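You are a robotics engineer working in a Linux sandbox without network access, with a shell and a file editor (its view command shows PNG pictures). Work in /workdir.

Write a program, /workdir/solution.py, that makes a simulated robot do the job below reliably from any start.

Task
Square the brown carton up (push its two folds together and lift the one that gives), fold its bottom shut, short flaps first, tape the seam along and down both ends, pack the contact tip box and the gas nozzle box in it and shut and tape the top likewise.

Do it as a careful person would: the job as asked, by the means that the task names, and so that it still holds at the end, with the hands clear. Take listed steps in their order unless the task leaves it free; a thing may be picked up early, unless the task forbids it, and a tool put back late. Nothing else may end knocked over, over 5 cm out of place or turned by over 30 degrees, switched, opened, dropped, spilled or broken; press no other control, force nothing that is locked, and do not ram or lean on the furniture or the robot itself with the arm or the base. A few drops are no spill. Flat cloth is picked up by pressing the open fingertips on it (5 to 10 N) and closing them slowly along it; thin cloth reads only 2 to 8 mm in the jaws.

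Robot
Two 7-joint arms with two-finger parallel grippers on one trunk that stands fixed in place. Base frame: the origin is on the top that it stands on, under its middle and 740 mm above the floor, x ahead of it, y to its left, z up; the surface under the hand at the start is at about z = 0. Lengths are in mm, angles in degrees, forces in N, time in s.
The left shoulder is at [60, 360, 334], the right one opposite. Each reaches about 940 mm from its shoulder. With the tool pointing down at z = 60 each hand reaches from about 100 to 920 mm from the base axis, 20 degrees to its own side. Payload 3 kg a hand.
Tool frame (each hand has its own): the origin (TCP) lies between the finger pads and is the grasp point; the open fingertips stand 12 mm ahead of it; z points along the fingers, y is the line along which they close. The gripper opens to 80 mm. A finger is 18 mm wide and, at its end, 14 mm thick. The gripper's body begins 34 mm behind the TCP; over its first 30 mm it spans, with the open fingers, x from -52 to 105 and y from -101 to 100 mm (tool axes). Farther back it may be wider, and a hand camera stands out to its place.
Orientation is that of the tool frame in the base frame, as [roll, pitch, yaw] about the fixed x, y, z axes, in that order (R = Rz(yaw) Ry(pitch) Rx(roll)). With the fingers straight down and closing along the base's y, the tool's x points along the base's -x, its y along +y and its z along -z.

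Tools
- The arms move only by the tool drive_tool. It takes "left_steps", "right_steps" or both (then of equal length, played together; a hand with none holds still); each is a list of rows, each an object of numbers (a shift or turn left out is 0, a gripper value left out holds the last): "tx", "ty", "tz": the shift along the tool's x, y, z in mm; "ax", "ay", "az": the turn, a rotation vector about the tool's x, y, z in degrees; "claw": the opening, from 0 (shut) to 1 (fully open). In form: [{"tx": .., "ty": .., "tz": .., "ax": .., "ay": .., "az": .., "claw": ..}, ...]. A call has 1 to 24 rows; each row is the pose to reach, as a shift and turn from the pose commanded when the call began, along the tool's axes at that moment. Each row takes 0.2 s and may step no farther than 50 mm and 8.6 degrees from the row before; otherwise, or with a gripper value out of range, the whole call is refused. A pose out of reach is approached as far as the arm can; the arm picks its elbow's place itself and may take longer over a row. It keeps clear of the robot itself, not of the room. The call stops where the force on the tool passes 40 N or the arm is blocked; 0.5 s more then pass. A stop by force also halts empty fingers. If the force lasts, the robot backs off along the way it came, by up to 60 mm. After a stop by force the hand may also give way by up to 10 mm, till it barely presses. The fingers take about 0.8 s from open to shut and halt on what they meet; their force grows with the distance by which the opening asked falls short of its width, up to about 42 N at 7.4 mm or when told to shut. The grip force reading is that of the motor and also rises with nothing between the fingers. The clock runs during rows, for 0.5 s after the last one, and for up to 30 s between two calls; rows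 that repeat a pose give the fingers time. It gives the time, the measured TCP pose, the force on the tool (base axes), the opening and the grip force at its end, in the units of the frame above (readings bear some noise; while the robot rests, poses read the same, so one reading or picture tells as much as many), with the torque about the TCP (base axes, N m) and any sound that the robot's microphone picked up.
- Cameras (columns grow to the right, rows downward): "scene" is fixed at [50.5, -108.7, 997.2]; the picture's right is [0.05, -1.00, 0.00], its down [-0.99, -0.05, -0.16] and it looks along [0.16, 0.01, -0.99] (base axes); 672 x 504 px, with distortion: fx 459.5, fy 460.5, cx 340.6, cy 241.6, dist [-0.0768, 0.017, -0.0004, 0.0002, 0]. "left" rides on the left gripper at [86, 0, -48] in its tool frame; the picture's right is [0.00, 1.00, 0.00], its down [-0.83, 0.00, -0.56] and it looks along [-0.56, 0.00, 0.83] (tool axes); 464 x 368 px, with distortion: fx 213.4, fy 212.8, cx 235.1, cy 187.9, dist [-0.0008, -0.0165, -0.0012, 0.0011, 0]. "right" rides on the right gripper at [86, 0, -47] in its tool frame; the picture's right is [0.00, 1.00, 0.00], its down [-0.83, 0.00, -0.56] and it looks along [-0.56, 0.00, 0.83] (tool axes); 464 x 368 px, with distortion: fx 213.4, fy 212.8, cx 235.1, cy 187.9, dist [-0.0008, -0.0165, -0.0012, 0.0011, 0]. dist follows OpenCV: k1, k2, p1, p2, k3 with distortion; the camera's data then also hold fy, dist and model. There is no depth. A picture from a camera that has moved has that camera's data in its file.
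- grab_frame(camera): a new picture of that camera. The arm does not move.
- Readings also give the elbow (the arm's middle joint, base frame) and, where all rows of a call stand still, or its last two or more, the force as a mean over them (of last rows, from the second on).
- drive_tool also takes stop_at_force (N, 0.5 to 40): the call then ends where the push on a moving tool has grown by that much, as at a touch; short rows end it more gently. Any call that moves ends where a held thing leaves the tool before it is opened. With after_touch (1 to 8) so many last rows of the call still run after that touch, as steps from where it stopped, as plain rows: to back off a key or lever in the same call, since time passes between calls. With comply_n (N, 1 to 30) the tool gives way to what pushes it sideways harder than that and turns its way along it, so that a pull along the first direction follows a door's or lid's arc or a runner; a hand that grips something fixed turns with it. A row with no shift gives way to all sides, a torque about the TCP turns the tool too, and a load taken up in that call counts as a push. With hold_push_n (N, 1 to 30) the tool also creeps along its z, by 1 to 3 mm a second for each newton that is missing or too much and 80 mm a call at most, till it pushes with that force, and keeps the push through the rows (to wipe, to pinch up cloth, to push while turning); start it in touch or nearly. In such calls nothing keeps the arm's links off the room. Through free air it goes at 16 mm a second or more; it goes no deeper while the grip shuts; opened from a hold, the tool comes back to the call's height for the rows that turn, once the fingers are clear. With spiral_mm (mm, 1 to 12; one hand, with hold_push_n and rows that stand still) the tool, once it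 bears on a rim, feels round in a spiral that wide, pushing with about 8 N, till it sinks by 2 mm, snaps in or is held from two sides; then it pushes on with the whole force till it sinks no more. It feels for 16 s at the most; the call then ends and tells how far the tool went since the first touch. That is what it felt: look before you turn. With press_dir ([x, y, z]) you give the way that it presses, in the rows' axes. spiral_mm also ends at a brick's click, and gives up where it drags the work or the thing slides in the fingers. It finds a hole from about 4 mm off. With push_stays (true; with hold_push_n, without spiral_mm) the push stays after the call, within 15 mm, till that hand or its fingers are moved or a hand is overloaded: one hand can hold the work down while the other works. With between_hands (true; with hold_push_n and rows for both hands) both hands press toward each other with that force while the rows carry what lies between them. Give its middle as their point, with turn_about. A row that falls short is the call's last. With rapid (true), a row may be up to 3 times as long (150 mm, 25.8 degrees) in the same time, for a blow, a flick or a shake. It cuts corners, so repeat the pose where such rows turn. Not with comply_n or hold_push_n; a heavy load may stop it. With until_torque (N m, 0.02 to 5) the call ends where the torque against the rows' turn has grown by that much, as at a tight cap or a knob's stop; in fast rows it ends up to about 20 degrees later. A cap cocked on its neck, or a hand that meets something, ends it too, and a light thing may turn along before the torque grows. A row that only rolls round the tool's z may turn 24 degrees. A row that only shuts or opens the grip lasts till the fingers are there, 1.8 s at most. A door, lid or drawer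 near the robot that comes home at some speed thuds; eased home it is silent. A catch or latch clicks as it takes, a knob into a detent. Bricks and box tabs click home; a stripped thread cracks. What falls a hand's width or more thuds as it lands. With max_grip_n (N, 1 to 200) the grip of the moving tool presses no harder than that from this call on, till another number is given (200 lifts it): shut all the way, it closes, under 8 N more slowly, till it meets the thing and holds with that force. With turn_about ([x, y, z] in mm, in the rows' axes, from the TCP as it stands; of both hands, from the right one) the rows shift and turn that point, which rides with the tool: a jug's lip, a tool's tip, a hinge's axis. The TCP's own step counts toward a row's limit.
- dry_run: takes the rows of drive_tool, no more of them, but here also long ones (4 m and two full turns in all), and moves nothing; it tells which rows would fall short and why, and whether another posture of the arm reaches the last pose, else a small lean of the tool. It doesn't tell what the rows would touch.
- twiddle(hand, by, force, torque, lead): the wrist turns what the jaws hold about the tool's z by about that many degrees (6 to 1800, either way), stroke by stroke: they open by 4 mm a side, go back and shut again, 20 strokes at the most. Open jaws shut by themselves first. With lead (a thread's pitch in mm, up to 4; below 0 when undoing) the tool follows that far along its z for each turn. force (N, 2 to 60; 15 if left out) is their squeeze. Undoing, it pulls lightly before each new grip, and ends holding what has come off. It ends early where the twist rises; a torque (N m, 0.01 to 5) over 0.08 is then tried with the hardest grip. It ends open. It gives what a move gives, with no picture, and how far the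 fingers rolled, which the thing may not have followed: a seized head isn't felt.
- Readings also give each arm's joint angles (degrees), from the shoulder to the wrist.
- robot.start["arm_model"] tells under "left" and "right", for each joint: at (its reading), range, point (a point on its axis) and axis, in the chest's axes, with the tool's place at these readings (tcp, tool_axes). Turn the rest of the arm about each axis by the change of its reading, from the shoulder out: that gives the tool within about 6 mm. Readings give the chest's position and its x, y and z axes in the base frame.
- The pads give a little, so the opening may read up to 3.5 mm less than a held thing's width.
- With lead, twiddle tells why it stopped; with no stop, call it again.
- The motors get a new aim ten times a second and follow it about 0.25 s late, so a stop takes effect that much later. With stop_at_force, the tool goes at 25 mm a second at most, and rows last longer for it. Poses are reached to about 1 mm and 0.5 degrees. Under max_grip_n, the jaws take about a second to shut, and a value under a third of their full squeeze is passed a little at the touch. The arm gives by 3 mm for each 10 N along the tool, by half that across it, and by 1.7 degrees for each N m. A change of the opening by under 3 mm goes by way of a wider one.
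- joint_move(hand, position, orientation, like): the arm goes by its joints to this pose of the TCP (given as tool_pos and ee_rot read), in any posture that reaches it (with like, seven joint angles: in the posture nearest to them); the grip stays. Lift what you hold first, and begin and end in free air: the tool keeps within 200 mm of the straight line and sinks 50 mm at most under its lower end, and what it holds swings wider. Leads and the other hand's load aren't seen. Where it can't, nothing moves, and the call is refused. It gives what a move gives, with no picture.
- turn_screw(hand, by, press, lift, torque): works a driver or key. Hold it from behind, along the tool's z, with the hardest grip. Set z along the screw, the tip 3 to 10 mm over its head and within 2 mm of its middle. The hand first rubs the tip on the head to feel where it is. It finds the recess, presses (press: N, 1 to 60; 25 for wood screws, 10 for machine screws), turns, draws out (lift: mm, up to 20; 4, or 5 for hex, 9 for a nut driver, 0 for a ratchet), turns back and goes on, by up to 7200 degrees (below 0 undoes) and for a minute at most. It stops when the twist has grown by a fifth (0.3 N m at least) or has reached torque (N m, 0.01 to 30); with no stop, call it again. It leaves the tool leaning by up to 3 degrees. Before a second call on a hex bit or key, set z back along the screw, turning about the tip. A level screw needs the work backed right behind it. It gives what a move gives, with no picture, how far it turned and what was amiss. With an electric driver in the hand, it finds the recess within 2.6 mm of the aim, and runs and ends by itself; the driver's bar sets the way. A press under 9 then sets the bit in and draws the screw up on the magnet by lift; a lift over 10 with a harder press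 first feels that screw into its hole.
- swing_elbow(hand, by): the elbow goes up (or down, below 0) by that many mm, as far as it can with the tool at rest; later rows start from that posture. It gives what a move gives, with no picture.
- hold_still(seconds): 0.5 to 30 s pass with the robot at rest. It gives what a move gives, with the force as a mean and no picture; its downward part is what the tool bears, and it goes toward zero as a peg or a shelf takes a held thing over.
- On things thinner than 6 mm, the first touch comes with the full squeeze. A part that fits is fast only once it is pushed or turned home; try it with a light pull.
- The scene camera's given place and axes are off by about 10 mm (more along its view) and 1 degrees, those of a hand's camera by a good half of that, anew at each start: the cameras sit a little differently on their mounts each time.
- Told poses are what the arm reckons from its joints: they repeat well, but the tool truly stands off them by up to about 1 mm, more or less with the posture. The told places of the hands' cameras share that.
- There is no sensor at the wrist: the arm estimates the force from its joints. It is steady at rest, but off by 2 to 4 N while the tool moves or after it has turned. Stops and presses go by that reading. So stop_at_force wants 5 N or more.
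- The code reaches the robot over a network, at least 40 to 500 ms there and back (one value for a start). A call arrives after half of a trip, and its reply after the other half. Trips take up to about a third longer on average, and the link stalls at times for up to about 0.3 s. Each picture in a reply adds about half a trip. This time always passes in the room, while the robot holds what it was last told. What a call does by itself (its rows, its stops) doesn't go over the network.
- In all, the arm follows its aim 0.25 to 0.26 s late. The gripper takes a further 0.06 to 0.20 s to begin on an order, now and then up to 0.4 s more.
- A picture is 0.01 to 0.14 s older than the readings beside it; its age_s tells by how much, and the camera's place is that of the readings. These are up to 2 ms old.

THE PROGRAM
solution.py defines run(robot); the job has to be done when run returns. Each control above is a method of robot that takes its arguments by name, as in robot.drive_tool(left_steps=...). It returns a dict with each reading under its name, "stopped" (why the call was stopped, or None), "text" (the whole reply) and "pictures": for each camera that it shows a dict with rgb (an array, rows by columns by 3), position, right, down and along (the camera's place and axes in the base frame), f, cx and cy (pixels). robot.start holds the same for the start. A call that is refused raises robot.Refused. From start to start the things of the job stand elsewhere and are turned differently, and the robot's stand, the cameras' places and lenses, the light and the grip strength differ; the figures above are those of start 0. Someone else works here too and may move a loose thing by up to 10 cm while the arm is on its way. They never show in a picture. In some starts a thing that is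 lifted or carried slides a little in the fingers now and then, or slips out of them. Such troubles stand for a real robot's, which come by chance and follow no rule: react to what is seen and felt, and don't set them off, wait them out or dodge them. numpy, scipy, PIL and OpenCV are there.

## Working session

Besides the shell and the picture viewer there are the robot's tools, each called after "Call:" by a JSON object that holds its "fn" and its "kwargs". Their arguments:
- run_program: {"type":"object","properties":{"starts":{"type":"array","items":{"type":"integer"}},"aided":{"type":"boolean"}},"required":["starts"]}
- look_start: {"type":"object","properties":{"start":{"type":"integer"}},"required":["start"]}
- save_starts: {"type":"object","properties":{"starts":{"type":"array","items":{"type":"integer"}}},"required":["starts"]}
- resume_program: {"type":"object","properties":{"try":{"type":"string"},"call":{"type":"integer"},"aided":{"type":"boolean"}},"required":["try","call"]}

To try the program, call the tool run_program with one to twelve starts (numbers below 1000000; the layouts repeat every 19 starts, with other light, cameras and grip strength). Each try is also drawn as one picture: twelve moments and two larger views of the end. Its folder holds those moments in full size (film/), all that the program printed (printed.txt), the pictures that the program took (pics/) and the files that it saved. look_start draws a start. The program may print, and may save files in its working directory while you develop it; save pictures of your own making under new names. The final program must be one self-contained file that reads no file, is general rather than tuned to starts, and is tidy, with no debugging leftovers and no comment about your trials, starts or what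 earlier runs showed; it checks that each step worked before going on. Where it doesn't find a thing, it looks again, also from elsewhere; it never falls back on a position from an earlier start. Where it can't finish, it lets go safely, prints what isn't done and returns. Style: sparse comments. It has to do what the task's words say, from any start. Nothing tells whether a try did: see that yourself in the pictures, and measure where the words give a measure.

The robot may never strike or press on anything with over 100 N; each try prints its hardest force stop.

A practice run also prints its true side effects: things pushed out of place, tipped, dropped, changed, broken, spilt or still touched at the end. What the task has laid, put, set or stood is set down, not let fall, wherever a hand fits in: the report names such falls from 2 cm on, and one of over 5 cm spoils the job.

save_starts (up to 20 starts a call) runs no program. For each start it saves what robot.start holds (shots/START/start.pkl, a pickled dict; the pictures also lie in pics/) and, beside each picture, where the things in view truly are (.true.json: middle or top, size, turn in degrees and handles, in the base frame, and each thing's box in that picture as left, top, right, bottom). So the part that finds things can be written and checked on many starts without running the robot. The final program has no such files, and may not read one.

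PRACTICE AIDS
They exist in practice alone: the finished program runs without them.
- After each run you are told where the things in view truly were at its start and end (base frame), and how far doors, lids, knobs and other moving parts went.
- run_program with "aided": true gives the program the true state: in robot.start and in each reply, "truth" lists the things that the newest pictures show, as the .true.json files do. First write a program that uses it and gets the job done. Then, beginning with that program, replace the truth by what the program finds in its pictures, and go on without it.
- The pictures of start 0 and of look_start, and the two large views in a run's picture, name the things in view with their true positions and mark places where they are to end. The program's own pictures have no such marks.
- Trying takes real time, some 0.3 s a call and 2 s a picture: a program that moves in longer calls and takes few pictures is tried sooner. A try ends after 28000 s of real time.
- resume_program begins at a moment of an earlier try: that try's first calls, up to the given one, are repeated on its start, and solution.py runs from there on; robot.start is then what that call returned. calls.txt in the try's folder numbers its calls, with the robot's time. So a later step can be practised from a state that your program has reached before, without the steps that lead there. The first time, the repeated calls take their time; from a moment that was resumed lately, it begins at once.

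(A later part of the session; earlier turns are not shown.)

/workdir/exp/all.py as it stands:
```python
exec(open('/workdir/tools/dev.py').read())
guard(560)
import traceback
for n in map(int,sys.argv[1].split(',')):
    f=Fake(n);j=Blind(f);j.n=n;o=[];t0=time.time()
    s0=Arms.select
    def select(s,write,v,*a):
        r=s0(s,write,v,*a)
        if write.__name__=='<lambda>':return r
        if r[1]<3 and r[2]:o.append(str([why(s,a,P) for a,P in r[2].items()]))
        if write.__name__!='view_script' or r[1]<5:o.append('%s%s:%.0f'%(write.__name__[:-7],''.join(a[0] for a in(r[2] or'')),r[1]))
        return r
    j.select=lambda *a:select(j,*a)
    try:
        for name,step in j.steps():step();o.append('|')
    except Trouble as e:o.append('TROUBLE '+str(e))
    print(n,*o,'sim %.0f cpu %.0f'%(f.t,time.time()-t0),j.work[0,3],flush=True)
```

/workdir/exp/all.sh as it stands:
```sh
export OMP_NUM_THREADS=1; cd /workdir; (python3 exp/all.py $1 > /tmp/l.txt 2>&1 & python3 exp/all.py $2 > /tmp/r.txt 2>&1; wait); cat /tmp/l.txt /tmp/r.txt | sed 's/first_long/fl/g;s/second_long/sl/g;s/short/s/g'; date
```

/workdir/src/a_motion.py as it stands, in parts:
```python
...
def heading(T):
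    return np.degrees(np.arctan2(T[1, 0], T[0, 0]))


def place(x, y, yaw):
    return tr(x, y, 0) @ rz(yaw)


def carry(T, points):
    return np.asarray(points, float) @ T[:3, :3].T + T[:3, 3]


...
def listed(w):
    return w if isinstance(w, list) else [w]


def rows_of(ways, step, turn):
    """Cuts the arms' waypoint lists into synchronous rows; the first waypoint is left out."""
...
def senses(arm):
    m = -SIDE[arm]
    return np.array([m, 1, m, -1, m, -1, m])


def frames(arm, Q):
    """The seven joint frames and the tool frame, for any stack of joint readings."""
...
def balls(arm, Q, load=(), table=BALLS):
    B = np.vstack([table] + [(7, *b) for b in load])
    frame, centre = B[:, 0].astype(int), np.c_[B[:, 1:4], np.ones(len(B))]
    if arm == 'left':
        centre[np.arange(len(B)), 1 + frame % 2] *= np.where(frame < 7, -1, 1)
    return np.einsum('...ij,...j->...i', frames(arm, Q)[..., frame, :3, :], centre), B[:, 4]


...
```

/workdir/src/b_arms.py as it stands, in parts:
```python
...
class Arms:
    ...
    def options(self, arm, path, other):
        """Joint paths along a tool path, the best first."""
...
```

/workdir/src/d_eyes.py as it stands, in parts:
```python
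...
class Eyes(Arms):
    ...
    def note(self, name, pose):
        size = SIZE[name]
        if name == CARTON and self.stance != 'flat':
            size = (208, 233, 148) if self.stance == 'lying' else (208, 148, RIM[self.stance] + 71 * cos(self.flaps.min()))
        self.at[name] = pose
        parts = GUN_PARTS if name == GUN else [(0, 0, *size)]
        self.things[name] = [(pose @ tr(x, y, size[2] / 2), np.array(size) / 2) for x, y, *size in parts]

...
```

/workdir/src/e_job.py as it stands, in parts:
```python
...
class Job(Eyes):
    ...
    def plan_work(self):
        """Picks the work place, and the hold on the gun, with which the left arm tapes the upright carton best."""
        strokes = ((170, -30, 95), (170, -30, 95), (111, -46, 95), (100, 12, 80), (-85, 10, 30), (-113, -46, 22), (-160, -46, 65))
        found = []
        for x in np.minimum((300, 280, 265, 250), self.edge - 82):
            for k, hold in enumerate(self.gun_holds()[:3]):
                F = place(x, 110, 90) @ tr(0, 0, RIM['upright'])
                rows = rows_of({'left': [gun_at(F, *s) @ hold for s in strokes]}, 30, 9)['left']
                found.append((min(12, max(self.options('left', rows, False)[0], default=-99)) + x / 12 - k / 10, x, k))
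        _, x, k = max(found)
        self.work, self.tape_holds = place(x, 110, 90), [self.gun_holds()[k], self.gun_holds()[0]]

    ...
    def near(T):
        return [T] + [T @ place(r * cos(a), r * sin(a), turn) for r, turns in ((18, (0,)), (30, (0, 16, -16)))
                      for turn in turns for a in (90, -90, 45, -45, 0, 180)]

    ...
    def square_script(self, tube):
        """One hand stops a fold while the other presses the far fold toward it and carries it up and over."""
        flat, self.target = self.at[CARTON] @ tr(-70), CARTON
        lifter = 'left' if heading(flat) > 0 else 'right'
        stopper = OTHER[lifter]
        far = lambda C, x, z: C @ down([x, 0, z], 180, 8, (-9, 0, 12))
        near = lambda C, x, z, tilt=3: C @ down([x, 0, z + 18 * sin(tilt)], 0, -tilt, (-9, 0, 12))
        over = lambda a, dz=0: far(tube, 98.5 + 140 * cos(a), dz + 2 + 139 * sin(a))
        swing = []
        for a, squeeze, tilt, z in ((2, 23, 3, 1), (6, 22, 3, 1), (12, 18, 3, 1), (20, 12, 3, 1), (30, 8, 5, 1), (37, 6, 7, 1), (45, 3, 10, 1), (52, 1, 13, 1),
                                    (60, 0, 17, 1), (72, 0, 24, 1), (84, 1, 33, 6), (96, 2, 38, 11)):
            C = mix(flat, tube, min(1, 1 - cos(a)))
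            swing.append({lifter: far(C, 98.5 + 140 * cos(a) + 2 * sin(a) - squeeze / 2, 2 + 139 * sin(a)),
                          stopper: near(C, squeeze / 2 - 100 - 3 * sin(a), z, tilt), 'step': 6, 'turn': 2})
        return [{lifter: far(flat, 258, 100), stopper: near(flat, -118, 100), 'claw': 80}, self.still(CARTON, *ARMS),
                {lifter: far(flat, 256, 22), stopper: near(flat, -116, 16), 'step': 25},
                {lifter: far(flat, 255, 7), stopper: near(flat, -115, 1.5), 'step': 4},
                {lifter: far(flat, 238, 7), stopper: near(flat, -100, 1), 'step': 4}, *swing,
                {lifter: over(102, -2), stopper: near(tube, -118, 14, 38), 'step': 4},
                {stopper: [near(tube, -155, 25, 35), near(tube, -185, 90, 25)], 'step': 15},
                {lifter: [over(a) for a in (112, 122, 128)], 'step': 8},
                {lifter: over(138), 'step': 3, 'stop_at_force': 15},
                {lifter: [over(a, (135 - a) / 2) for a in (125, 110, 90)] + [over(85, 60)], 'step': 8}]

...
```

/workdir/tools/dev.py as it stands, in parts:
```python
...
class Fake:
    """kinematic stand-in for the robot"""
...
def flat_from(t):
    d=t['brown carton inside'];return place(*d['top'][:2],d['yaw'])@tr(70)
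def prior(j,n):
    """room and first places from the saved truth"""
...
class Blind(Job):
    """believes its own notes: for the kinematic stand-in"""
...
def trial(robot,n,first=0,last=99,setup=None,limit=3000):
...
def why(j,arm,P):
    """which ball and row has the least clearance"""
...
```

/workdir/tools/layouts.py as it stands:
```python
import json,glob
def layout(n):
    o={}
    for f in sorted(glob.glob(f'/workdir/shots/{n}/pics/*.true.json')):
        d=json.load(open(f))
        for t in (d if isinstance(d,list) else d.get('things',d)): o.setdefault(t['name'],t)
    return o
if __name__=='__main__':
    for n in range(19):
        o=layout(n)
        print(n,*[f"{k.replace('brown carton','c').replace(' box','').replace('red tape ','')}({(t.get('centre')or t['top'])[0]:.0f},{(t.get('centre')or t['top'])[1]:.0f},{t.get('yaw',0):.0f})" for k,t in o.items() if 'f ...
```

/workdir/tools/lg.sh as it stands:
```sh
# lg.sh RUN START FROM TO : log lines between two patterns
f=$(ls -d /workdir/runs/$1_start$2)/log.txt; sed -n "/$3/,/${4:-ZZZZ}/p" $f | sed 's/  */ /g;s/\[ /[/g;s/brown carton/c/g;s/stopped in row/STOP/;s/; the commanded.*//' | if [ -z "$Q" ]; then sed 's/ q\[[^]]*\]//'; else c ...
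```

Call:
{"fn": "resume_program", "kwargs": {"try": "039_start13", "call": 280, "aided": true}}

```text
start 13: the program ran to its end; ended at 554 s after 63 calls; force stops 4, the hardest at 48 N; side effects: tape gun is still touched; picture: runs/041_start13/film.png
truly, at the start (base frame, mm): brown carton middle [291.0, 247.0, 2.0], turned 155.0 degrees; contact tip box middle [359.0, -116.0, 14.0], turned -52.0 degrees; brown carton inside top [308.0, 282.0, 74.0], turned 155.0 degrees; gas nozzle box middle [276.0, 11.0, 18.0], turned 128.0 degrees; red tape gun middle [322.0, 507.0, 29.0], turned 170.0 degrees; brown carton front bottom flap middle [326.0, 320.0, 2.0], turned to 0.0 degrees (shut 90.0, open 0.0); brown carton left bottom flap middle [351.0, 304.0, 8.0], turned to 0.0 degrees (shut 90.0, open 0.0); brown carton left top flap middle [285.0, 164.0, 8.0], turned to 0.0 degrees (shut 90.0, open 0.0); brown carton back bottom flap middle [199.0, 380.0, 11.0], turned to 0.0 degrees (shut 90.0, open 0.0); brown carton left wall middle [318.0, 234.0, 8.0], turned to 2.0 degrees (shut 90.0, open 0.0); brown carton front top flap middle [256.0, 173.0, 2.0], turned to 0.0 degrees (shut 90.0, open 0.0)
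truly, at the end (base frame, mm): brown carton middle [285.0, -75.0, 2.0], turned 92.0 degrees; contact tip box middle [121.0, -121.0, 14.0], turned 90.0 degrees; brown carton inside top [324.0, -74.0, 74.0], turned 92.0 degrees; gas nozzle box middle [345.0, -400.0, 18.0], turned 180.0 degrees; red tape gun middle [323.0, 507.0, 91.0], turned 170.0 degrees; brown carton right bottom flap middle [357.0, 94.0, 23.0], turned to 0.2 degrees (shut 90.0, open 0.0)
truly, parts that move: brown carton front bottom flap turns from 90 (shut) to 0 (open) degrees: 0 at the start, 0 to 0.7 on the way, 0.5 at the end; brown carton left bottom flap turns from 90 (shut) to 0 (open) degrees: 0 at the start, 0 to 1.5 on the way, 0.6 at the end; brown carton left top flap turns from 90 (shut) to 0 (open) degrees: 0 at the start, 0 to 0.1 on the way, 0.1 at the end; brown carton back bottom flap turns from 90 (shut) to 0 (open) degrees: 0 at the start, -0.9 to 1.7 on the way, 1 at the end; brown carton left wall turns from 90 (shut) to 0 (open) degrees: 2 at the start, 2 to 81.8 on the way, 17.6 at the end; brown carton front top flap turns from 90 (shut) to 0 (open) degrees: 0 at the start, 0 to 0.8 on the way, 0.8 at the end; brown carton back wall turns from 90 (shut) to 0 (open) degrees: 178 at the start, 98.2 to 178 on the way, 162.4 at the end; brown carton back top flap turns from 90 (shut) to 0 (open) degrees: 0 at the start, 0 to 0 on the way, 0 at the end
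FAILED tape the bottom Trouble('the arms cannot follow the planned move')
```

```bash
cd /workdir; ls runs | tail -3; grep ===== runs/04*/log.txt; bash tools/lg.sh 040 13 square_script | head -60
```

```text
039_start7
040_start13
041_start13
runs/040_start13/log.txt:===== square the carton 109 17:35:22
runs/041_start13/log.txt:===== tape the bottom 458 17:47:13
 > square_script [] 6 l[-18 -39 82 169 57 44 -74] m5 c41 r[52 13 -32 143 -158 -27 82] m6 c67 0.3s
110 l p[354 502 230] lag[-0.2 0.3 -0.3] 0.2d F[2 2 1] w80 
110 r p[354 121 230] lag[-0.1 0. -0.1] 0.3d F[-1 -3 -1] w80 
 see c flat [299. -21.9] 99.0 [0. 0. 0. 0.] left wall=2 right wall=2
124 l p[269 168 35] lag[-0.2 -0.5 -0.1] 0.2d F[1 0 3] w80 
124 r p[329 -215 28] lag[-0.5 0.4 -0.9] 0.2d F[0 -3 0] w80 
126 l p[269 168 20] lag[0.3 0.2 -0.1] 0.2d F[2 -1 1] w80 
126 r p[330 -214 14] lag[0. -0.2 -0.3] 0.1d F[0 -3 0] w80 
128 l p[272 152 20] lag[0.2 1. 0.2] 0.1d F[0 2 1] w80 
128 r p[328 -200 14] lag[0.6 -0.5 0.2] 0.1d F[2 -6 -2] w80 
129 l p[273 151 20] lag[-0.6 10.6 -0.4] 2.0d F[-5 32 5] w80 
129 r p[327 -198 14] lag[1.4 -9.8 0.4] 1.8d F[5 -33 1] w80 
130 l p[272 151 29] lag[-1. 9.8 -0.6] 1.8d F[-4 26 4] w80 
130 r p[326 -197 14] lag[1.2 -9.3 0.4] 1.9d F[4 -33 2] w80 
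131 l p[273 151 43] lag[-1.3 7.8 -0.8] 1.5d F[-2 21 5] w80 
131 r p[326 -196 14] lag[1. -7.7 0.3] 1.8d F[5 -27 1] w80 
132 l p[274 152 63] lag[-0.7 5. 0. ] 1.0d F[-1 14 3] w80 
132 r p[325 -191 14] lag[0.1 -4.6 0.2] 1.4d F[3 -18 0] w80 
134 l p[278 152 85] lag[-0.2 3.1 -0. ] 0.5d F[0 10 3] w80 
134 r p[324 -183 13] lag[0.7 -3.6 -0.3] 0.8d F[1 -13 0] w80 
135 l p[279 153 99] lag[-1. 2.4 0.4] 0.7d F[1 7 3] w80 
135 r p[322 -174 13] lag[0.5 -1.8 -0.6] 0.7d F[2 -12 -2] w80 
136 l p[283 154 113] lag[-0.4 1.3 -0.1] 0.3d F[1 2 2] w80 
136 r p[320 -163 14] lag[1.3 -1.2 -0.4] 0.3d F[0 -7 -3] w80 
137 l p[286 154 125] lag[-0.5 0.8 -0.1] 0.3d F[-1 2 2] w80 
137 r p[316 -152 14] lag[0.1 -0.9 -0.3] 0.4d F[0 -6 -3] w80 
138 l p[289 155 136] lag[-0.2 0.9 0.3] 0.3d F[0 1 2] w80 
138 r p[313 -138 15] lag[0.5 -0.3 -0.5] 0.2d F[-1 -4 -2] w80 
140 FAIL l p[294 154 146] lag[0. 0. 0.] 0.0d F[1 2 4] w80 STOP 5 (right hand): the force on the tool passed its limit at 40 N (the readings are
140 FAIL r p[308 -118 15] lag[0. 0. 0.] 0.0d F[1 -4 -1] w80 STOP 5 (right hand): the force on the tool passed its limit at 40 N (the readings are
142 l p[293 151 250] lag[-1.1 -0. -0.4] 0.2d F[0 0 1] w80 
144 r p[308 -128 118] lag[0.4 -0.4 0. ] 0.0d F[-1 -3 -1] w80 
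145 r p[308 -128 118] lag[0.4 -0.3 -0.3] 0.0d F[-1 -3 -1] w80 
151 l p[293 151 250] lag[-1. -0. -0.6] 0.2d F[2 0 0] w80 
 see c flat [302.8 98. ] 91.0 [0. 0. 0. 0.] right wall=20 left wall=20
 > drag_script ['right', 30, 0, 90] 14 r[58 14 5 128 -2 38 -116] m24 c111 0.0s
158 r p[409 -212 230] lag[0.2 0.4 0.3] 0.3d F[0 -2 0] w80 
 see c flat [302.8 98. ] 91.0 [0. 0. 0. 0.] right wall=20 left wall=20
164 r p[302 128 40] lag[-0.3 0.2 0.4] 0.2d F[0 -3 0] w80 
165 r p[302 128 24] lag[0. 0. 1.2] 0.1d F[-1 -3 4] w80 
166 r p[302 128 24] lag[0. 0.1 2.9] 0.2d F[-1 -5 8] w80 
170 r p[292 6 24] lag[0.2 1.5 3.3] 0.2d F[0 1 5] w80 
171 r p[292 4 140] lag[-0.4 -0.6 -0.1] 0.1d F[0 -2 -2] w80 
172 r p[292 4 140] lag[-0.6 -0.1 0.1] 0.1d F[0 -2 -2] w80 
174 l p[533 401 400] lag[-0.2 -0.1 -0.3] 0.2d F[0 -3 0] w80 
 see c flat [296.3 -32.7] 98.0 [0. 0. 0. 0.] left wall=4 right wall=4
 > square_script [] 6 l[-19 -39 83 167 58 44 -74] m7 c46 r[60 13 -42 146 -153 -27 76] m6 c65 0.3s
179 l p[407 166 231] lag[0. 0.3 0.6] 0.2d F[3 2 2] w80 
179 r p[407 -215 230] lag[-0.4 0.2 0.2] 0.1d F[0 -2 -2] w80 
 see c flat [296.3 -32.7] 98.0 [0. 0. 0. 0.] left wall=4 right wall=4
192 l p[270 158 35] lag[0.3 -0.2 -0. ] 0.2d F[1 -2 1] w80 
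192 r p[324 -226 28] lag[0. 0.8 -0.4] 0.1d F[0 -4 -2] w80 
194 l p[270 158 20] lag[0.4 0.2 -0. ] 0.2d F[1 -2 1] w80 
194 r p[323 -226 14] lag[-0.1 -0.3 0.2] 0.1d F[0 -3 -2] w80 
195 l p[272 142 20] lag[0. 1.2 -0. ] 0.3d F[0 3 2] w80 
195 r p[321 -211 13] lag[-0.1 -0.4 -0.4] 0.1d F[1 -6 -2] w80 
196 l p[273 141 20] lag[-0.8 10.9 -0.3] 1.6d F[-2 29 2] w80 
196 r p[321 -209 13] lag[1.3 -9.8 -0.5] 2.0d F[4 -35 5] w80 
197 l p[272 140 29] lag[-1.1 9.5 -0.3] 1.5d F[-3 26 4] w80 
197 r p[321 -209 13] lag[1.4 -9.7 -0.6] 2.0d F[5 -34 5] w80 
```

```bash
cd /workdir; Q=1 W=330 bash tools/lg.sh 040 13 square_script | grep -E " r p" | sed 's/lag.*F/F/' | sed -n '4,15p;24,70p' | cut -c1-110; grep -m1 "stopped in" runs/040_start13/log.txt | cut -c1-400; tail -3 runs/040_start13/printed.txt
```

```text
128 r p[328 -200 14] F[2 -6 -2] w80 q[33 28 -14 142 -138 -14 60] 
129 r p[327 -198 14] F[5 -33 1] w80 q[37 28 -16 142 -139 -15 61] 
130 r p[326 -197 14] F[4 -33 2] w80 q[37 28 -16 142 -139 -15 61] 
131 r p[326 -196 14] F[5 -27 1] w80 q[37 28 -16 141 -138 -15 61] 
132 r p[325 -191 14] F[3 -18 0] w80 q[36 28 -15 142 -138 -14 62] 
134 r p[324 -183 13] F[1 -13 0] w80 q[31 28 -10 142 -135 -14 59] 
135 r p[322 -174 13] F[2 -12 -2] w80 q[26 27 -6 142 -134 -12 58] 
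136 r p[320 -163 14] F[0 -7 -3] w80 q[15 28 4 143 -132 -10 55] 
137 r p[316 -152 14] F[0 -6 -3] w80 q[5 29 13 144 -132 -8 54] 
138 r p[313 -138 15] F[-1 -4 -2] w80 q[-7 32 25 144 -134 -5 54] 
140 FAIL r p[308 -118 15] F[1 -4 -1] w80 q[-20 39 37 144 -139 0 55] STOP 5 (right hand): the force on the tool
144 r p[308 -128 118] F[-1 -3 -1] w80 q[-13 14 33 148 -133 -20 60] 
179 r p[407 -215 230] F[0 -2 -2] w80 q[25 -20 -6 156 11 46 -108] 
192 r p[324 -226 28] F[0 -4 -2] w80 q[35 24 -22 148 -129 -15 47] 
194 r p[323 -226 14] F[0 -3 -2] w80 q[28 26 -16 148 -126 -12 43] 
195 r p[321 -211 13] F[1 -6 -2] w80 q[32 26 -17 147 -125 -13 44] 
196 r p[321 -209 13] F[4 -35 5] w80 q[36 27 -20 146 -126 -14 46] 
197 r p[321 -209 13] F[5 -34 5] w80 q[36 27 -20 146 -126 -14 46] 
198 r p[320 -207 13] F[4 -28 4] w80 q[36 27 -20 146 -126 -14 46] 
200 r p[320 -202 13] F[2 -19 -2] w80 q[36 27 -19 146 -125 -14 46] 
201 r p[318 -192 13] F[1 -12 -3] w80 q[31 26 -14 147 -122 -12 44] 
202 r p[316 -183 14] F[0 -10 -4] w80 q[24 26 -7 147 -121 -11 42] 
204 r p[314 -170 14] F[0 -6 -2] w80 q[8 27 8 148 -121 -8 40] 
205 FAIL r p[314 -165 14] F[0 -4 -1] w80 q[4 28 12 148 -122 -7 41] STOP 2 (right hand): the force on the tool 
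209 r p[314 -171 118] F[0 -3 -3] w80 q[45 11 -25 146 -143 -26 72] 
210 r p[314 -171 118] F[0 -3 -3] w80 q[45 11 -25 146 -143 -26 72] 
223 r p[407 -223 230] F[0 -2 -1] w80 q[92 -69 -74 152 -58 73 -58] 
228 r p[294 51 41] F[0 -2 -1] w80 q[82 24 -17 140 23 18 -141] 
229 r p[294 51 24] F[-1 -3 4] w80 q[79 27 -15 139 24 16 -142] 
230 r p[294 51 24] F[-2 -4 8] w80 q[79 27 -15 139 24 16 -142] 
232 r p[293 7 24] F[1 2 7] w80 q[76 24 -13 146 26 12 -151] 
233 r p[293 4 140] F[0 -2 -1] w80 q[84 2 -27 150 2 28 -133] 
234 r p[293 5 140] F[-1 -2 -1] w80 q[84 2 -27 150 2 28 -133] 
243 r p[407 -216 230] F[0 -2 -1] w80 q[94 -72 -75 151 -60 76 -56] 
255 r p[327 -218 28] F[-2 -3 -1] w80 q[36 25 -22 146 -131 -16 50] 
257 r p[327 -217 15] F[0 -2 0] w80 q[31 26 -16 146 -129 -13 46] 
258 r p[326 -203 13] F[0 -6 -1] w80 q[34 27 -17 145 -128 -14 48] 
259 r p[325 -201 13] F[5 -36 0] w80 q[38 28 -20 144 -128 -14 49] 
260 r p[325 -200 13] F[4 -32 0] w80 q[38 28 -20 144 -128 -14 49] 
262 r p[325 -198 13] F[4 -28 -3] w80 q[38 28 -20 144 -128 -14 49] 
263 r p[324 -194 13] F[2 -19 -2] w80 q[39 28 -20 144 -127 -14 50] 
264 r p[322 -184 14] F[2 -12 -3] w80 q[35 27 -16 145 -125 -14 48] 
266 r p[320 -176 13] F[2 -10 -2] w80 q[26 26 -7 146 -123 -12 45] 
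267 r p[317 -165 14] F[-1 -7 -2] w80 q[13 27 4 146 -122 -9 42] 
268 r p[315 -154 14] F[0 -4 -3] w80 q[1 29 15 146 -124 -6 43] 
269 FAIL r p[312 -143 14] F[-1 -6 0] w80 q[-8 32 24 146 -127 -4 44] STOP 3 (right hand): the force on the tool
140 FAIL l p[294 154 146] lag[0. 0. 0.] 0.0d F[1 2 4] w80 q[-19 -42  76 164  50  49 -78] stopped in row 5 (right hand): the force on the tool passed its limit at 40 N (the readings are
```

```bash
cd /workdir; cat > exp/t2.py <<'E'
exec(open('/workdir/tools/dev.py').read())
def sig(arm,q):
    F=frames(arm,np.array(q,float));ax=F[:7,:3,2]*senses(arm)[:,None]
    Jt=np.c_[np.cross(ax,F[7,:3,3]-F[:7,:3,3])/1000,ax];return np.linalg.svd(Jt)[1][-1],np.linalg.norm(np.linalg.pinv(Jt)[:3],2)
for q in([37,28,-16,142,-139,-15,61],[15,28,4,143,-132,-10,55],[-7,32,25,144,-134,-5,54],[-20,39,37,144,-139,0,55],[4,28,12,148,-122,-7,41],REST,[82,24,-17,140,23,18,-141],[-18,-39,82,169,57,44,-74]):
    C,R=balls('right',np.array(q,float));print(q,'%.3f %.1f'%sig('right',q),'lowest',(C[:HAND,2]-R[:HAND]).min().round())
j=Blind(Fake(13));j.n=13;prior(j,13)
for b in BOXES:del j.things[b]
for x,y,yaw in((297,-25,99),(297,-45,105),(297,-60,112),(330,-25,99),(360,-25,95)):
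    j.note(CARTON,place(x,y,yaw));s=j.square_script(place(x,45,90))
    for arm in ARMS:
        way=[s[0][arm]]+sum([listed(q[arm]) for q in s[1:] if not callable(q) and arm in q],[])
        v,P=j.options(arm,rows_of({arm:way[:1]+way},30,9)[arm],False)
        k=[i for i in range(len(v)) if P[i,:,5].min()>8][:1]
        for i in [0]+k:print(x,y,yaw,arm,'%.0f'%v[i],P[i,0].round(),'gain %.1f'%max(sig(arm,q)[1] for q in P[i]),why(j,arm,P[i])[5:50])
E
python3 exp/t2.py
```

```text
[37, 28, -16, 142, -139, -15, 61] 0.094 9.5 lowest 114.0
[15, 28, 4, 143, -132, -10, 55] 0.074 11.7 lowest 111.0
[-7, 32, 25, 144, -134, -5, 54] 0.096 8.9 lowest 111.0
[-20, 39, 37, 144, -139, 0, 55] 0.132 6.5 lowest 104.0
[4, 28, 12, 148, -122, -7, 41] 0.055 15.9 lowest 110.0
[ -5. -15.   0. 125.   0.  70.  -5.] 0.208 4.6 lowest 355.0
[82, 24, -17, 140, 23, 18, -141] 0.162 5.6 lowest 144.0
[-18, -39, 82, 169, 57, 44, -74] 0.088 11.3 lowest 210.0
297 -25 99 left 6 [-18. -40.  82. 168.  58.  45. -74.] gain 14.4 row 0/31 c43 leeway 6 [(43, 'stump', 0), (136
297 -25 99 left 6 [-18. -40.  82. 168.  58.  45. -74.] gain 14.4 row 0/31 c43 leeway 6 [(43, 'stump', 0), (136
297 -25 99 right 6 [  60.   14.  -41.  144. -153.  -27.   76.] gain 16.6  row 18/25 c67 leeway 6 [(67, 'table', 0), (8
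297 -25 99 right -49 [ 147.   28. -104.  169.   64.   34. -116.] gain 23.6  row 0/25 c42 leeway 5 [(42, 'stump', 0), (20
297 -45 105 left 7 [-13. -39.  82. 167.  57.  45. -62.] gain 14.7 row 0/31 c48 leeway 7 [(48, 'stump', 0), (138
297 -45 105 left 7 [-13. -39.  82. 167.  57.  45. -62.] gain 14.7 row 0/31 c48 leeway 7 [(48, 'stump', 0), (138
297 -45 105 right 6 [ 137.   32.  -98.  166.   66.   38. -128.] gain 23.5  row 0/25 c55 leeway 6 [(55, 'stump', 0), (20
297 -45 105 right 6 [ 137.   32.  -98.  166.   66.   38. -128.] gain 23.5  row 0/25 c55 leeway 6 [(55, 'stump', 0), (20
297 -60 112 left 8 [ -9. -38.  82. 166.  57.  46. -50.] gain 14.4 row 6/31 c36 leeway 8 [(107, 'brown carton', 
297 -60 112 left 8 [ -9. -38.  82. 166.  57.  46. -50.] gain 14.4 row 6/31 c36 leeway 8 [(107, 'brown carton', 
297 -60 112 right 6 [ 46.  -8. -29. 168.  -2.  19. -92.] gain 21.7  row 0/26 c89 leeway 6 [(89, 'stump', 0), (20
297 -60 112 right 6 [ -50.  -26.   83.  163.   59.   34. -134.] gain 20.4  row 0/26 c70 leeway 6 [(70, 'stump', 0), (20
330 -25 99 left 10 [-29. -43.  87. 164.  60.  47. -80.] gain 10.9 row 6/31 c24 leeway 10 [(107, 'brown carton',
330 -25 99 left 10 [-29. -43.  87. 164.  60.  47. -80.] gain 10.9 row 6/31 c24 leeway 10 [(107, 'brown carton',
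330 -25 99 right 9 [ 132.   35.  -93.  163.   68.   41. -122.] gain 28.9  row 24/25 c69 leeway 9 [(69, 'stump', 0), (1
330 -25 99 right 9 [ 132.   35.  -93.  163.   68.   41. -122.] gain 28.9  row 24/25 c69 leeway 9 [(69, 'stump', 0), (1
360 -25 95 left 13 [-41. -39.  91. 159.  55.  43. -86.] gain 10.5 row 6/31 c37 leeway 15 [(107, 'brown carton',
360 -25 95 left 13 [-41. -39.  91. 159.  55.  43. -86.] gain 10.5 row 6/31 c37 leeway 15 [(107, 'brown carton',
360 -25 95 right 13 [ 127.   43.  -90.  160.   73.   48. -122.] gain 25.3  row 0/25 c46 leeway 14 [(89, 'stump', 0), (2
360 -25 95 right 13 [ 127.   43.  -90.  160.   73.   48. -122.] gain 25.3  row 0/25 c46 leeway 14 [(89, 'stump', 0), (2
```

```bash
cd /workdir; python3 - <<'E'
s=open('src/e_job.py').read()
def rep(a,b,n=1):
    global s
    assert a in s,a
    s=s.replace(a,b,n)
a=s.index("        for a, squeeze, tilt, z in");b=s.index("            C = mix(flat, tube")
s=s[:a]+"""        for a, squeeze, tilt, z in ((2, 19, 3, 2), (6, 19, 3, 2), (12, 16, 3, 2), (20, 12, 3, 2.5), (30, 9, 5, 3), (45, 7, 10, 3.5),
                                    (60, 5, 17, 3.5), (72, 4, 24, 4), (84, 3, 33, 7), (96, 2, 38, 11)):
"""+s[b:]
rep("near(flat, -118, 100), 'claw': 80}","near(flat, -118, 100), 'claw': 60}")
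rep("near(flat, -115, 1.5)","near(flat, -115, 2.5)");rep("near(flat, -100, 1)","near(flat, -100, 2)")
open('src/e_job.py','w').write(s)
s=open('tools/dev.py').read()
rep("d['yaw'])@tr(70)","d['yaw'])@tr(70,39)")
open('tools/dev.py','w').write(s)
E
cat > /tmp/h.py <<'E'
exec(open('/workdir/tools/dev.py').read())
for n in range(19):
    o=layout(n);F=flat_from(o)
    if 'brown carton' in o:print(n,carry(inv(F),o['brown carton']['centre']),F[:2,3],round(heading(F)),end=' | ')
E
python3 /tmp/h.py; cat > solution.py <<'E'
exec(open('/workdir/tools/dev.py').read())
def run(robot):
    trial(robot,None,limit=1500)
E
bash exp/all.sh 2,1 7,13
```

```text
1 [-69.    0.1   2. ] [251.7 180.9] 87 | 3 [-70.5   0.8   2. ] [231.6 233. ] 64 | 4 [-69.7   0.8   2. ] [154.4 234.1] 62 | 5 [-70.7   0.9   2. ] [293.5 286.4] 111 | 9 [-70.   1.   2.] [266. 220.] 90 | 10 [-70.   1.   2.] [266. 220.] 90 | 13 [-69.4  -0.1   2. ] [228.1 276.2] 155 | 14 [-70.   1.   2.] [266. 220.] 90 | 15 [-69.7   1.2   2. ] [207.5 234.7] 117 | 16 [-70.6   0.2   2. ] [ 169.  -236.3] -85 | 17 [-69.6   0.8   2. ] [286.7  67.2] 163 | 18 [-70.2   1.1   2. ] [238.2 201.1] 94 | 2 | pickr:11 putr:13 | pickl:14 putl:14 pickl:14 putl:15 | dragl:13 squarelr:6 | rolllr:9 | sr:13 sr:15 fllr:15 slr:14 | pickl:10 tapelr:11 putl:11 | rolllr:11 | pickr:13 packr:15 pickl:15 packl:9 | sl:9 sr:14 fllr:15 slr:14 | pickl:15 ["left row 54/75 c-429 leeway -2924 [(-429, 'table', 0), (141, 'brown carton', 4)]", "right row 24/75 c60 leeway 25 [(60, 'stump', 0), (83, 'brown carton', 17)]"] tapelr:-54 TROUBLE the arms cannot follow the planned move sim 678 cpu 58 300.0
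1 | | pickr:9 putr:11 | dragr:13 squarelr:5 | rolllr:8 | sl:8 sr:14 fllr:15 slr:15 | pickl:10 tapelr:15 putl:7 | rolllr:8 | pickr:12 packr:14 pickl:7 packl:7 | sl:4 sr:15 fllr:13 slr:14 | pickl:8 tapelr:15 putl:8 | | sim 722 cpu 31 273.0
7 | | pickl:9 putl:10 ["right row 4/8 c0 leeway 1 [(41, 'stump', 0), (80, 'gas nozzle box', 17)]"] pickr:1 putr:15 | dragr:14 squarelr:6 | rolllr:11 | sl:11 sr:14 fllr:16 slr:14 | pickl:9 tapelr:15 putl:9 | rolllr:11 | pickl:13 packl:13 pickr:13 packr:15 | sl:8 sr:14 fllr:15 slr:14 | pickl:9 tapelr:15 putl:9 | | sim 730 cpu 33 300.0
13 | | pickl:15 putl:13 pickr:15 putr:10 | dragr:14 squarelr:6 | rolllr:9 | sl:11 sr:14 fllr:16 slr:14 | pickl:14 tapelr:15 putl:14 | rolllr:7 | pickl:13 packl:14 pickr:9 packr:15 | sl:8 sr:14 fllr:15 slr:14 | pickl:14 tapelr:15 putl:14 | | sim 749 cpu 36 300.0
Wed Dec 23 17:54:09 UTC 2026
```

```bash
cd /workdir; sed -i "s/F = place(x, 110, 90) @ tr(0, 0, RIM\['upright'\])/F = place(x + 8, 95, 90) @ tr(0, 0, RIM['upright'])/" src/e_job.py; cat > /tmp/h.py <<'E'
exec(open('/workdir/tools/dev.py').read())
for n in (0,2,6,8,16,1,7,13):
    j=Blind(Fake(n));prior(j,n);j.plan_work();print(n,j.work[0,3],round(np.degrees(np.arccos(-j.tape_holds[0][2,2]))),end=' | ')
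E
python3 /tmp/h.py
```

```text
0 265.0 22 | 2 280.0 22 | 6 265.0 22 | 8 250.0 22 | 16 265.0 22 | 1 273.0 12 | 7 300.0 12 | 13 300.0 12 | 
```

Call:
{"fn": "run_program", "kwargs": {"starts": [13,2,7,1], "aided": true}}

```text
start 13: the program ran to its end; ended at 617 s after 374 calls; force stops 0; side effects: none; picture: runs/042_start13/film.png
truly, at the start (base frame, mm): brown carton middle [291.0, 247.0, 2.0], turned 155.0 degrees; contact tip box middle [359.0, -116.0, 14.0], turned -52.0 degrees; brown carton inside top [308.0, 282.0, 74.0], turned 155.0 degrees; gas nozzle box middle [276.0, 11.0, 18.0], turned 128.0 degrees; red tape gun middle [322.0, 507.0, 29.0], turned 170.0 degrees; brown carton front bottom flap middle [326.0, 320.0, 2.0], turned to 0.0 degrees (shut 90.0, open 0.0); brown carton left bottom flap middle [351.0, 304.0, 8.0], turned to 0.0 degrees (shut 90.0, open 0.0); brown carton left top flap middle [285.0, 164.0, 8.0], turned to 0.0 degrees (shut 90.0, open 0.0); brown carton back bottom flap middle [199.0, 380.0, 11.0], turned to 0.0 degrees (shut 90.0, open 0.0); brown carton left wall middle [318.0, 234.0, 8.0], turned to 2.0 degrees (shut 90.0, open 0.0); brown carton front top flap middle [256.0, 173.0, 2.0], turned to 0.0 degrees (shut 90.0, open 0.0)
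truly, at the end (base frame, mm): brown carton middle [377.0, 102.0, 117.0], turned 84.0 degrees; contact tip box middle [121.0, -121.0, 14.0], turned 90.0 degrees; brown carton inside top [306.0, 110.0, 156.0], turned 84.0 degrees; gas nozzle box middle [344.0, -400.0, 18.0], turned -180.0 degrees; brown carton right bottom flap middle [313.0, 176.0, 158.0], turned to 89.7 degrees (shut 90.0, open 0.0); brown carton left bottom flap middle [299.0, 44.0, 158.0], turned to 89.7 degrees (shut 90.0, open 0.0); brown carton right wall middle [316.0, 211.0, 117.0], turned to 89.7 degrees (shut 90.0, open 0.0); brown carton front bottom flap middle [342.0, 106.0, 162.0], turned to 89.9 degrees (shut 90.0, open 0.0); brown carton left wall middle [295.0, 9.0, 117.0], turned to 89.7 degrees (shut 90.0, open 0.0); brown carton back bottom flap middle [270.0, 114.0, 162.0], turned to 90.0 degrees (shut 90.0, open 0.0); brown carton right top flap middle [317.0, 211.0, 39.0], turned to -0.0 degrees (shut 90.0, open 0.0); brown carton left top flap middle [295.0, 9.0, 39.0], turned to 0.0 degrees (shut 90.0, open 0.0); brown carton back wall middle [234.0, 118.0, 117.0], turned to 90.3 degrees (shut 90.0, open 0.0); brown carton front top flap middle [376.0, 102.0, 35.0], turned to 1.5 degrees (shut 90.0, open 0.0); red tape gun middle [322.0, 509.0, 29.0], turned 170.0 degrees
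truly, parts that move: brown carton front bottom flap turns from 90 (shut) to 0 (open) degrees: 0 at the start, -1.5 to 90.3 on the way, 89.9 at the end; brown carton left bottom flap turns from 90 (shut) to 0 (open) degrees: 0 at the start, 0 to 105.6 on the way, 89.7 at the end; brown carton left top flap turns from 90 (shut) to 0 (open) degrees: 0 at the start, 0 to 0 on the way, 0 at the end; brown carton back bottom flap turns from 90 (shut) to 0 (open) degrees: 0 at the start, -1.1 to 90.3 on the way, 90 at the end; brown carton left wall turns from 90 (shut) to 0 (open) degrees: 2 at the start, 2 to 133.5 on the way, 89.7 at the end; brown carton front top flap turns from 90 (shut) to 0 (open) degrees: 0 at the start, -0.7 to 2.3 on the way, 1.5 at the end; brown carton back top flap turns from 90 (shut) to 0 (open) degrees: 0 at the start, 0 to 2.8 on the way, 0.7 at the end; brown carton right top flap turns from 90 (shut) to 0 (open) degrees: -0 at the start, -0 to -0 on the way, -0 at the end
FAILED tape the bottom Trouble('could not tape the seam')

start 2: the program ran to its end; ended at 702 s after 386 calls; force stops 1, the hardest at 40 N; side effects: tape gun is still touched; picture: runs/042_start2/film.png
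truly, at the start (base frame, mm): contact tip box middle [312.0, 47.0, 14.0], turned 60.0 degrees; brown carton inside top [130.0, -124.0, 74.0], turned -92.0 degrees; gas nozzle box middle [349.0, -90.0, 18.0], turned -96.0 degrees; leaflet middle [572.0, -322.0, 128.0], turned -98.0 degrees; drive roller box middle [695.0, 300.0, 16.0], turned -90.0 degrees; red tape gun middle [134.0, -580.0, 29.0], turned -11.0 degrees; brown carton back top flap middle [246.0, -268.0, 11.0], turned to 0.0 degrees (shut 90.0, open 0.0)
truly, at the end (base frame, mm): brown carton middle [200.0, 151.0, 117.0], turned -99.0 degrees; contact tip box middle [470.0, 0.0, 14.0], turned 0.0 degrees; brown carton inside top [270.0, 140.0, 156.0], turned -99.0 degrees; red tape gun middle [592.0, 224.0, 147.0], turned 118.0 degrees; brown carton back wall middle [341.0, 128.0, 117.0], turned to 90.3 degrees (shut 90.0, open 0.0); leaflet middle [572.0, -322.0, 128.0], turned -98.0 degrees; brown carton back bottom flap middle [306.0, 134.0, 162.0], turned to 90.0 degrees (shut 90.0, open 0.0); brown carton left wall middle [286.0, 240.0, 117.0], turned to 89.7 degrees (shut 90.0, open 0.0); brown carton left bottom flap middle [281.0, 205.0, 158.0], turned to 89.7 degrees (shut 90.0, open 0.0); brown carton right bottom flap middle [260.0, 74.0, 158.0], turned to 89.7 degrees (shut 90.0, open 0.0); brown carton front bottom flap middle [235.0, 146.0, 162.0], turned to 89.7 degrees (shut 90.0, open 0.0); brown carton right wall middle [255.0, 39.0, 117.0], turned to 89.7 degrees (shut 90.0, open 0.0)
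truly, parts that move: brown carton back top flap turns from 90 (shut) to 0 (open) degrees: 0 at the start, -0.7 to 1.6 on the way, 1.1 at the end; brown carton back wall turns from 90 (shut) to 0 (open) degrees: 178 at the start, 46.4 to 178 on the way, 90.3 at the end; brown carton back bottom flap turns from 90 (shut) to 0 (open) degrees: 0 at the start, -1.4 to 90.3 on the way, 90 at the end; brown carton front top flap turns from 90 (shut) to 0 (open) degrees: 0 at the start, -0.9 to 2.4 on the way, -0.5 at the end; brown carton left top flap turns from 90 (shut) to 0 (open) degrees: 0 at the start, 0 to 0.3 on the way, 0.2 at the end; brown carton left wall turns from 90 (shut) to 0 (open) degrees: 2 at the start, 2 to 133.6 on the way, 89.7 at the end; brown carton front bottom flap turns from 90 (shut) to 0 (open) degrees: 0 at the start, -0.7 to 90.3 on the way, 89.7 at the end; brown carton left bottom flap turns from 90 (shut) to 0 (open) degrees: 0 at the start, 0 to 106.3 on the way, 89.7 at the end
FAILED tape the bottom Trouble('the left arm ran into something')

start 7: the program ran to its end; ended at 397 s after 223 calls; force stops 2, the hardest at 43 N; side effects: tape gun is still touched; picture: runs/042_start7/film.png
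truly, at the start (base frame, mm): contact tip box middle [154.0, -220.0, 14.0], turned 167.0 degrees; brown carton inside top [196.0, 168.0, 74.0], turned 21.0 degrees; gas nozzle box middle [101.0, -29.0, 18.0], turned -88.0 degrees; red tape gun middle [246.0, 475.0, 29.0], turned 180.0 degrees; brown carton back top flap middle [283.0, 331.0, 11.0], turned to 0.0 degrees (shut 90.0, open 0.0); brown carton back wall middle [312.0, 255.0, 11.0], turned to 178.0 degrees (shut 90.0, open 0.0); brown carton front top flap middle [152.0, 280.0, 2.0], turned to 0.0 degrees (shut 90.0, open 0.0); brown carton right bottom flap middle [368.0, 194.0, 4.0], turned to -0.0 degrees (shut 90.0, open 0.0); brown carton left top flap middle [126.0, 266.0, 8.0], turned to 0.0 degrees (shut 90.0, open 0.0); brown carton back bottom flap middle [342.0, 180.0, 11.0], turned to 0.0 degrees (shut 90.0, open 0.0); brown carton left wall middle [154.0, 194.0, 8.0], turned to 2.0 degrees (shut 90.0, open 0.0)
truly, at the end (base frame, mm): brown carton middle [374.0, 110.0, 117.0], turned 87.0 degrees; contact tip box middle [93.0, -160.0, 14.0], turned 178.0 degrees; brown carton inside top [302.0, 113.0, 156.0], turned 87.0 degrees; gas nozzle box middle [369.0, -480.0, 18.0], turned -1.0 degrees; red tape gun middle [299.0, -52.0, 356.0], turned 90.0 degrees; brown carton back bottom flap middle [266.0, 115.0, 162.0], turned to 90.3 degrees (shut 90.0, open 0.0); brown carton back wall middle [230.0, 116.0, 117.0], turned to 90.2 degrees (shut 90.0, open 0.0); brown carton left bottom flap middle [299.0, 47.0, 158.0], turned to 89.9 degrees (shut 90.0, open 0.0); brown carton right bottom flap middle [305.0, 179.0, 158.0], turned to 89.9 degrees (shut 90.0, open 0.0); brown carton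 front bottom flap middle [338.0, 111.0, 162.0], turned to 90.3 degrees (shut 90.0, open 0.0); brown carton left wall middle [297.0, 11.0, 117.0], turned to 89.8 degrees (shut 90.0, open 0.0); brown carton right wall middle [306.0, 215.0, 117.0], turned to 89.8 degrees (shut 90.0, open 0.0); brown carton back top flap middle [231.0, 116.0, 35.0], turned to 1.4 degrees (shut 90.0, open 0.0); brown carton left top flap middle [297.0, 11.0, 39.0], turned to 0.0 degrees (shut 90.0, open 0.0); brown carton front top flap middle [373.0, 110.0, 35.0], turned to 0.9 degrees (shut 90.0, open 0.0)
truly, parts that move: brown carton back top flap turns from 90 (shut) to 0 (open) degrees: 0 at the start, 0 to 3.2 on the way, 1.4 at the end; brown carton back wall turns from 90 (shut) to 0 (open) degrees: 178 at the start, 46.6 to 178 on the way, 90.2 at the end; brown carton front top flap turns from 90 (shut) to 0 (open) degrees: 0 at the start, -0.7 to 1.8 on the way, 0.9 at the end; brown carton right bottom flap turns from 90 (shut) to 0 (open) degrees: -0 at the start, -0 to 106.3 on the way, 89.9 at the end; brown carton left top flap turns from 90 (shut) to 0 (open) degrees: 0 at the start, 0 to 0 on the way, 0 at the end; brown carton back bottom flap turns from 90 (shut) to 0 (open) degrees: 0 at the start, -0.9 to 90.3 on the way, 90.3 at the end; brown carton left wall turns from 90 (shut) to 0 (open) degrees: 2 at the start, 2 to 133.4 on the way, 89.8 at the end; brown carton front bottom flap turns from 90 (shut) to 0 (open) degrees: 0 at the start, -1.5 to 90.3 on the way, 90.3 at the end
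FAILED tape the bottom Trouble('the right arm ran into something')

start 1: the program ran to its end; ended at 420 s after 267 calls; force stops 0; side effects: none; picture: runs/042_start1/film.png
truly, at the start (base frame, mm): brown carton middle [248.0, 112.0, 2.0], turned 87.0 degrees; contact tip box middle [249.0, -139.0, 14.0], turned 136.0 degrees; brown carton inside top [287.0, 109.0, 74.0], turned 87.0 degrees; gas nozzle box middle [96.0, -111.0, 18.0], turned 31.0 degrees; brown carton back bottom flap middle [336.0, 247.0, 11.0], turned to 0.0 degrees (shut 90.0, open 0.0); brown carton back wall middle [255.0, 251.0, 11.0], turned to 178.0 degrees (shut 90.0, open 0.0); brown carton front bottom flap middle [329.0, 107.0, 2.0], turned to 0.0 degrees (shut 90.0, open 0.0); brown carton left bottom flap middle [323.0, 77.0, 8.0], turned to 0.0 degrees (shut 90.0, open 0.0); brown carton back top flap middle [174.0, 255.0, 11.0], turned to 0.0 degrees (shut 90.0, open 0.0); brown carton left wall middle [246.0, 81.0, 8.0], turned to 2.0 degrees (shut 90.0, open 0.0)
truly, at the end (base frame, mm): brown carton middle [329.0, 143.0, 117.0], turned 102.0 degrees; contact tip box middle [270.0, -480.0, 14.0], turned 0.0 degrees; brown carton inside top [259.0, 128.0, 156.0], turned 102.0 degrees; gas nozzle box middle [96.0, -111.0, 18.0], turned 31.0 degrees; brown carton left bottom flap middle [272.0, 63.0, 158.0], turned to 89.8 degrees (shut 90.0, open 0.0); brown carton right bottom flap middle [245.0, 192.0, 158.0], turned to 89.8 degrees (shut 90.0, open 0.0); brown carton front bottom flap middle [294.0, 135.0, 162.0], turned to 90.1 degrees (shut 90.0, open 0.0); brown carton left wall middle [280.0, 28.0, 117.0], turned to 89.8 degrees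 (shut 90.0, open 0.0); brown carton right wall middle [238.0, 227.0, 117.0], turned to 89.8 degrees (shut 90.0, open 0.0); brown carton back bottom flap middle [223.0, 120.0, 162.0], turned to 90.1 degrees (shut 90.0, open 0.0); brown carton left top flap middle [280.0, 28.0, 39.0], turned to 0.0 degrees (shut 90.0, open 0.0); brown carton right top flap middle [238.0, 227.0, 39.0], turned to -0.0 degrees (shut 90.0, open 0.0); brown carton front top flap middle [329.0, 142.0, 35.0], turned to 0.6 degrees (shut 90.0, open 0.0); brown carton back wall middle [188.0, 113.0, 117.0], turned to 90.2 degrees (shut 90.0, open 0.0); brown carton back top flap middle [188.0, 113.0, 35.0], turned to -1.0 degrees (shut 90.0, open 0.0)
truly, parts that move: brown carton back bottom flap turns from 90 (shut) to 0 (open) degrees: 0 at the start, -1 to 90.3 on the way, 90.1 at the end; brown carton back wall turns from 90 (shut) to 0 (open) degrees: 178 at the start, 46.6 to 178 on the way, 90.2 at the end; brown carton front bottom flap turns from 90 (shut) to 0 (open) degrees: 0 at the start, -1.8 to 90.3 on the way, 90.1 at the end; brown carton left bottom flap turns from 90 (shut) to 0 (open) degrees: 0 at the start, 0 to 106.2 on the way, 89.8 at the end; brown carton back top flap turns from 90 (shut) to 0 (open) degrees: 0 at the start, -1.3 to 3 on the way, -1 at the end; brown carton left wall turns from 90 (shut) to 0 (open) degrees: 2 at the start, 2 to 133.4 on the way, 89.8 at the end; brown carton left top flap turns from 90 (shut) to 0 (open) degrees: 0 at the start, 0 to 0 on the way, 0 at the end; brown carton front top flap turns from 90 (shut) to 0 (open) degrees: 0 at the start, -0.7 to 1.5 on the way, 0.6 at the end
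FAILED stand it upright Trouble('the arms cannot follow the planned move')
```

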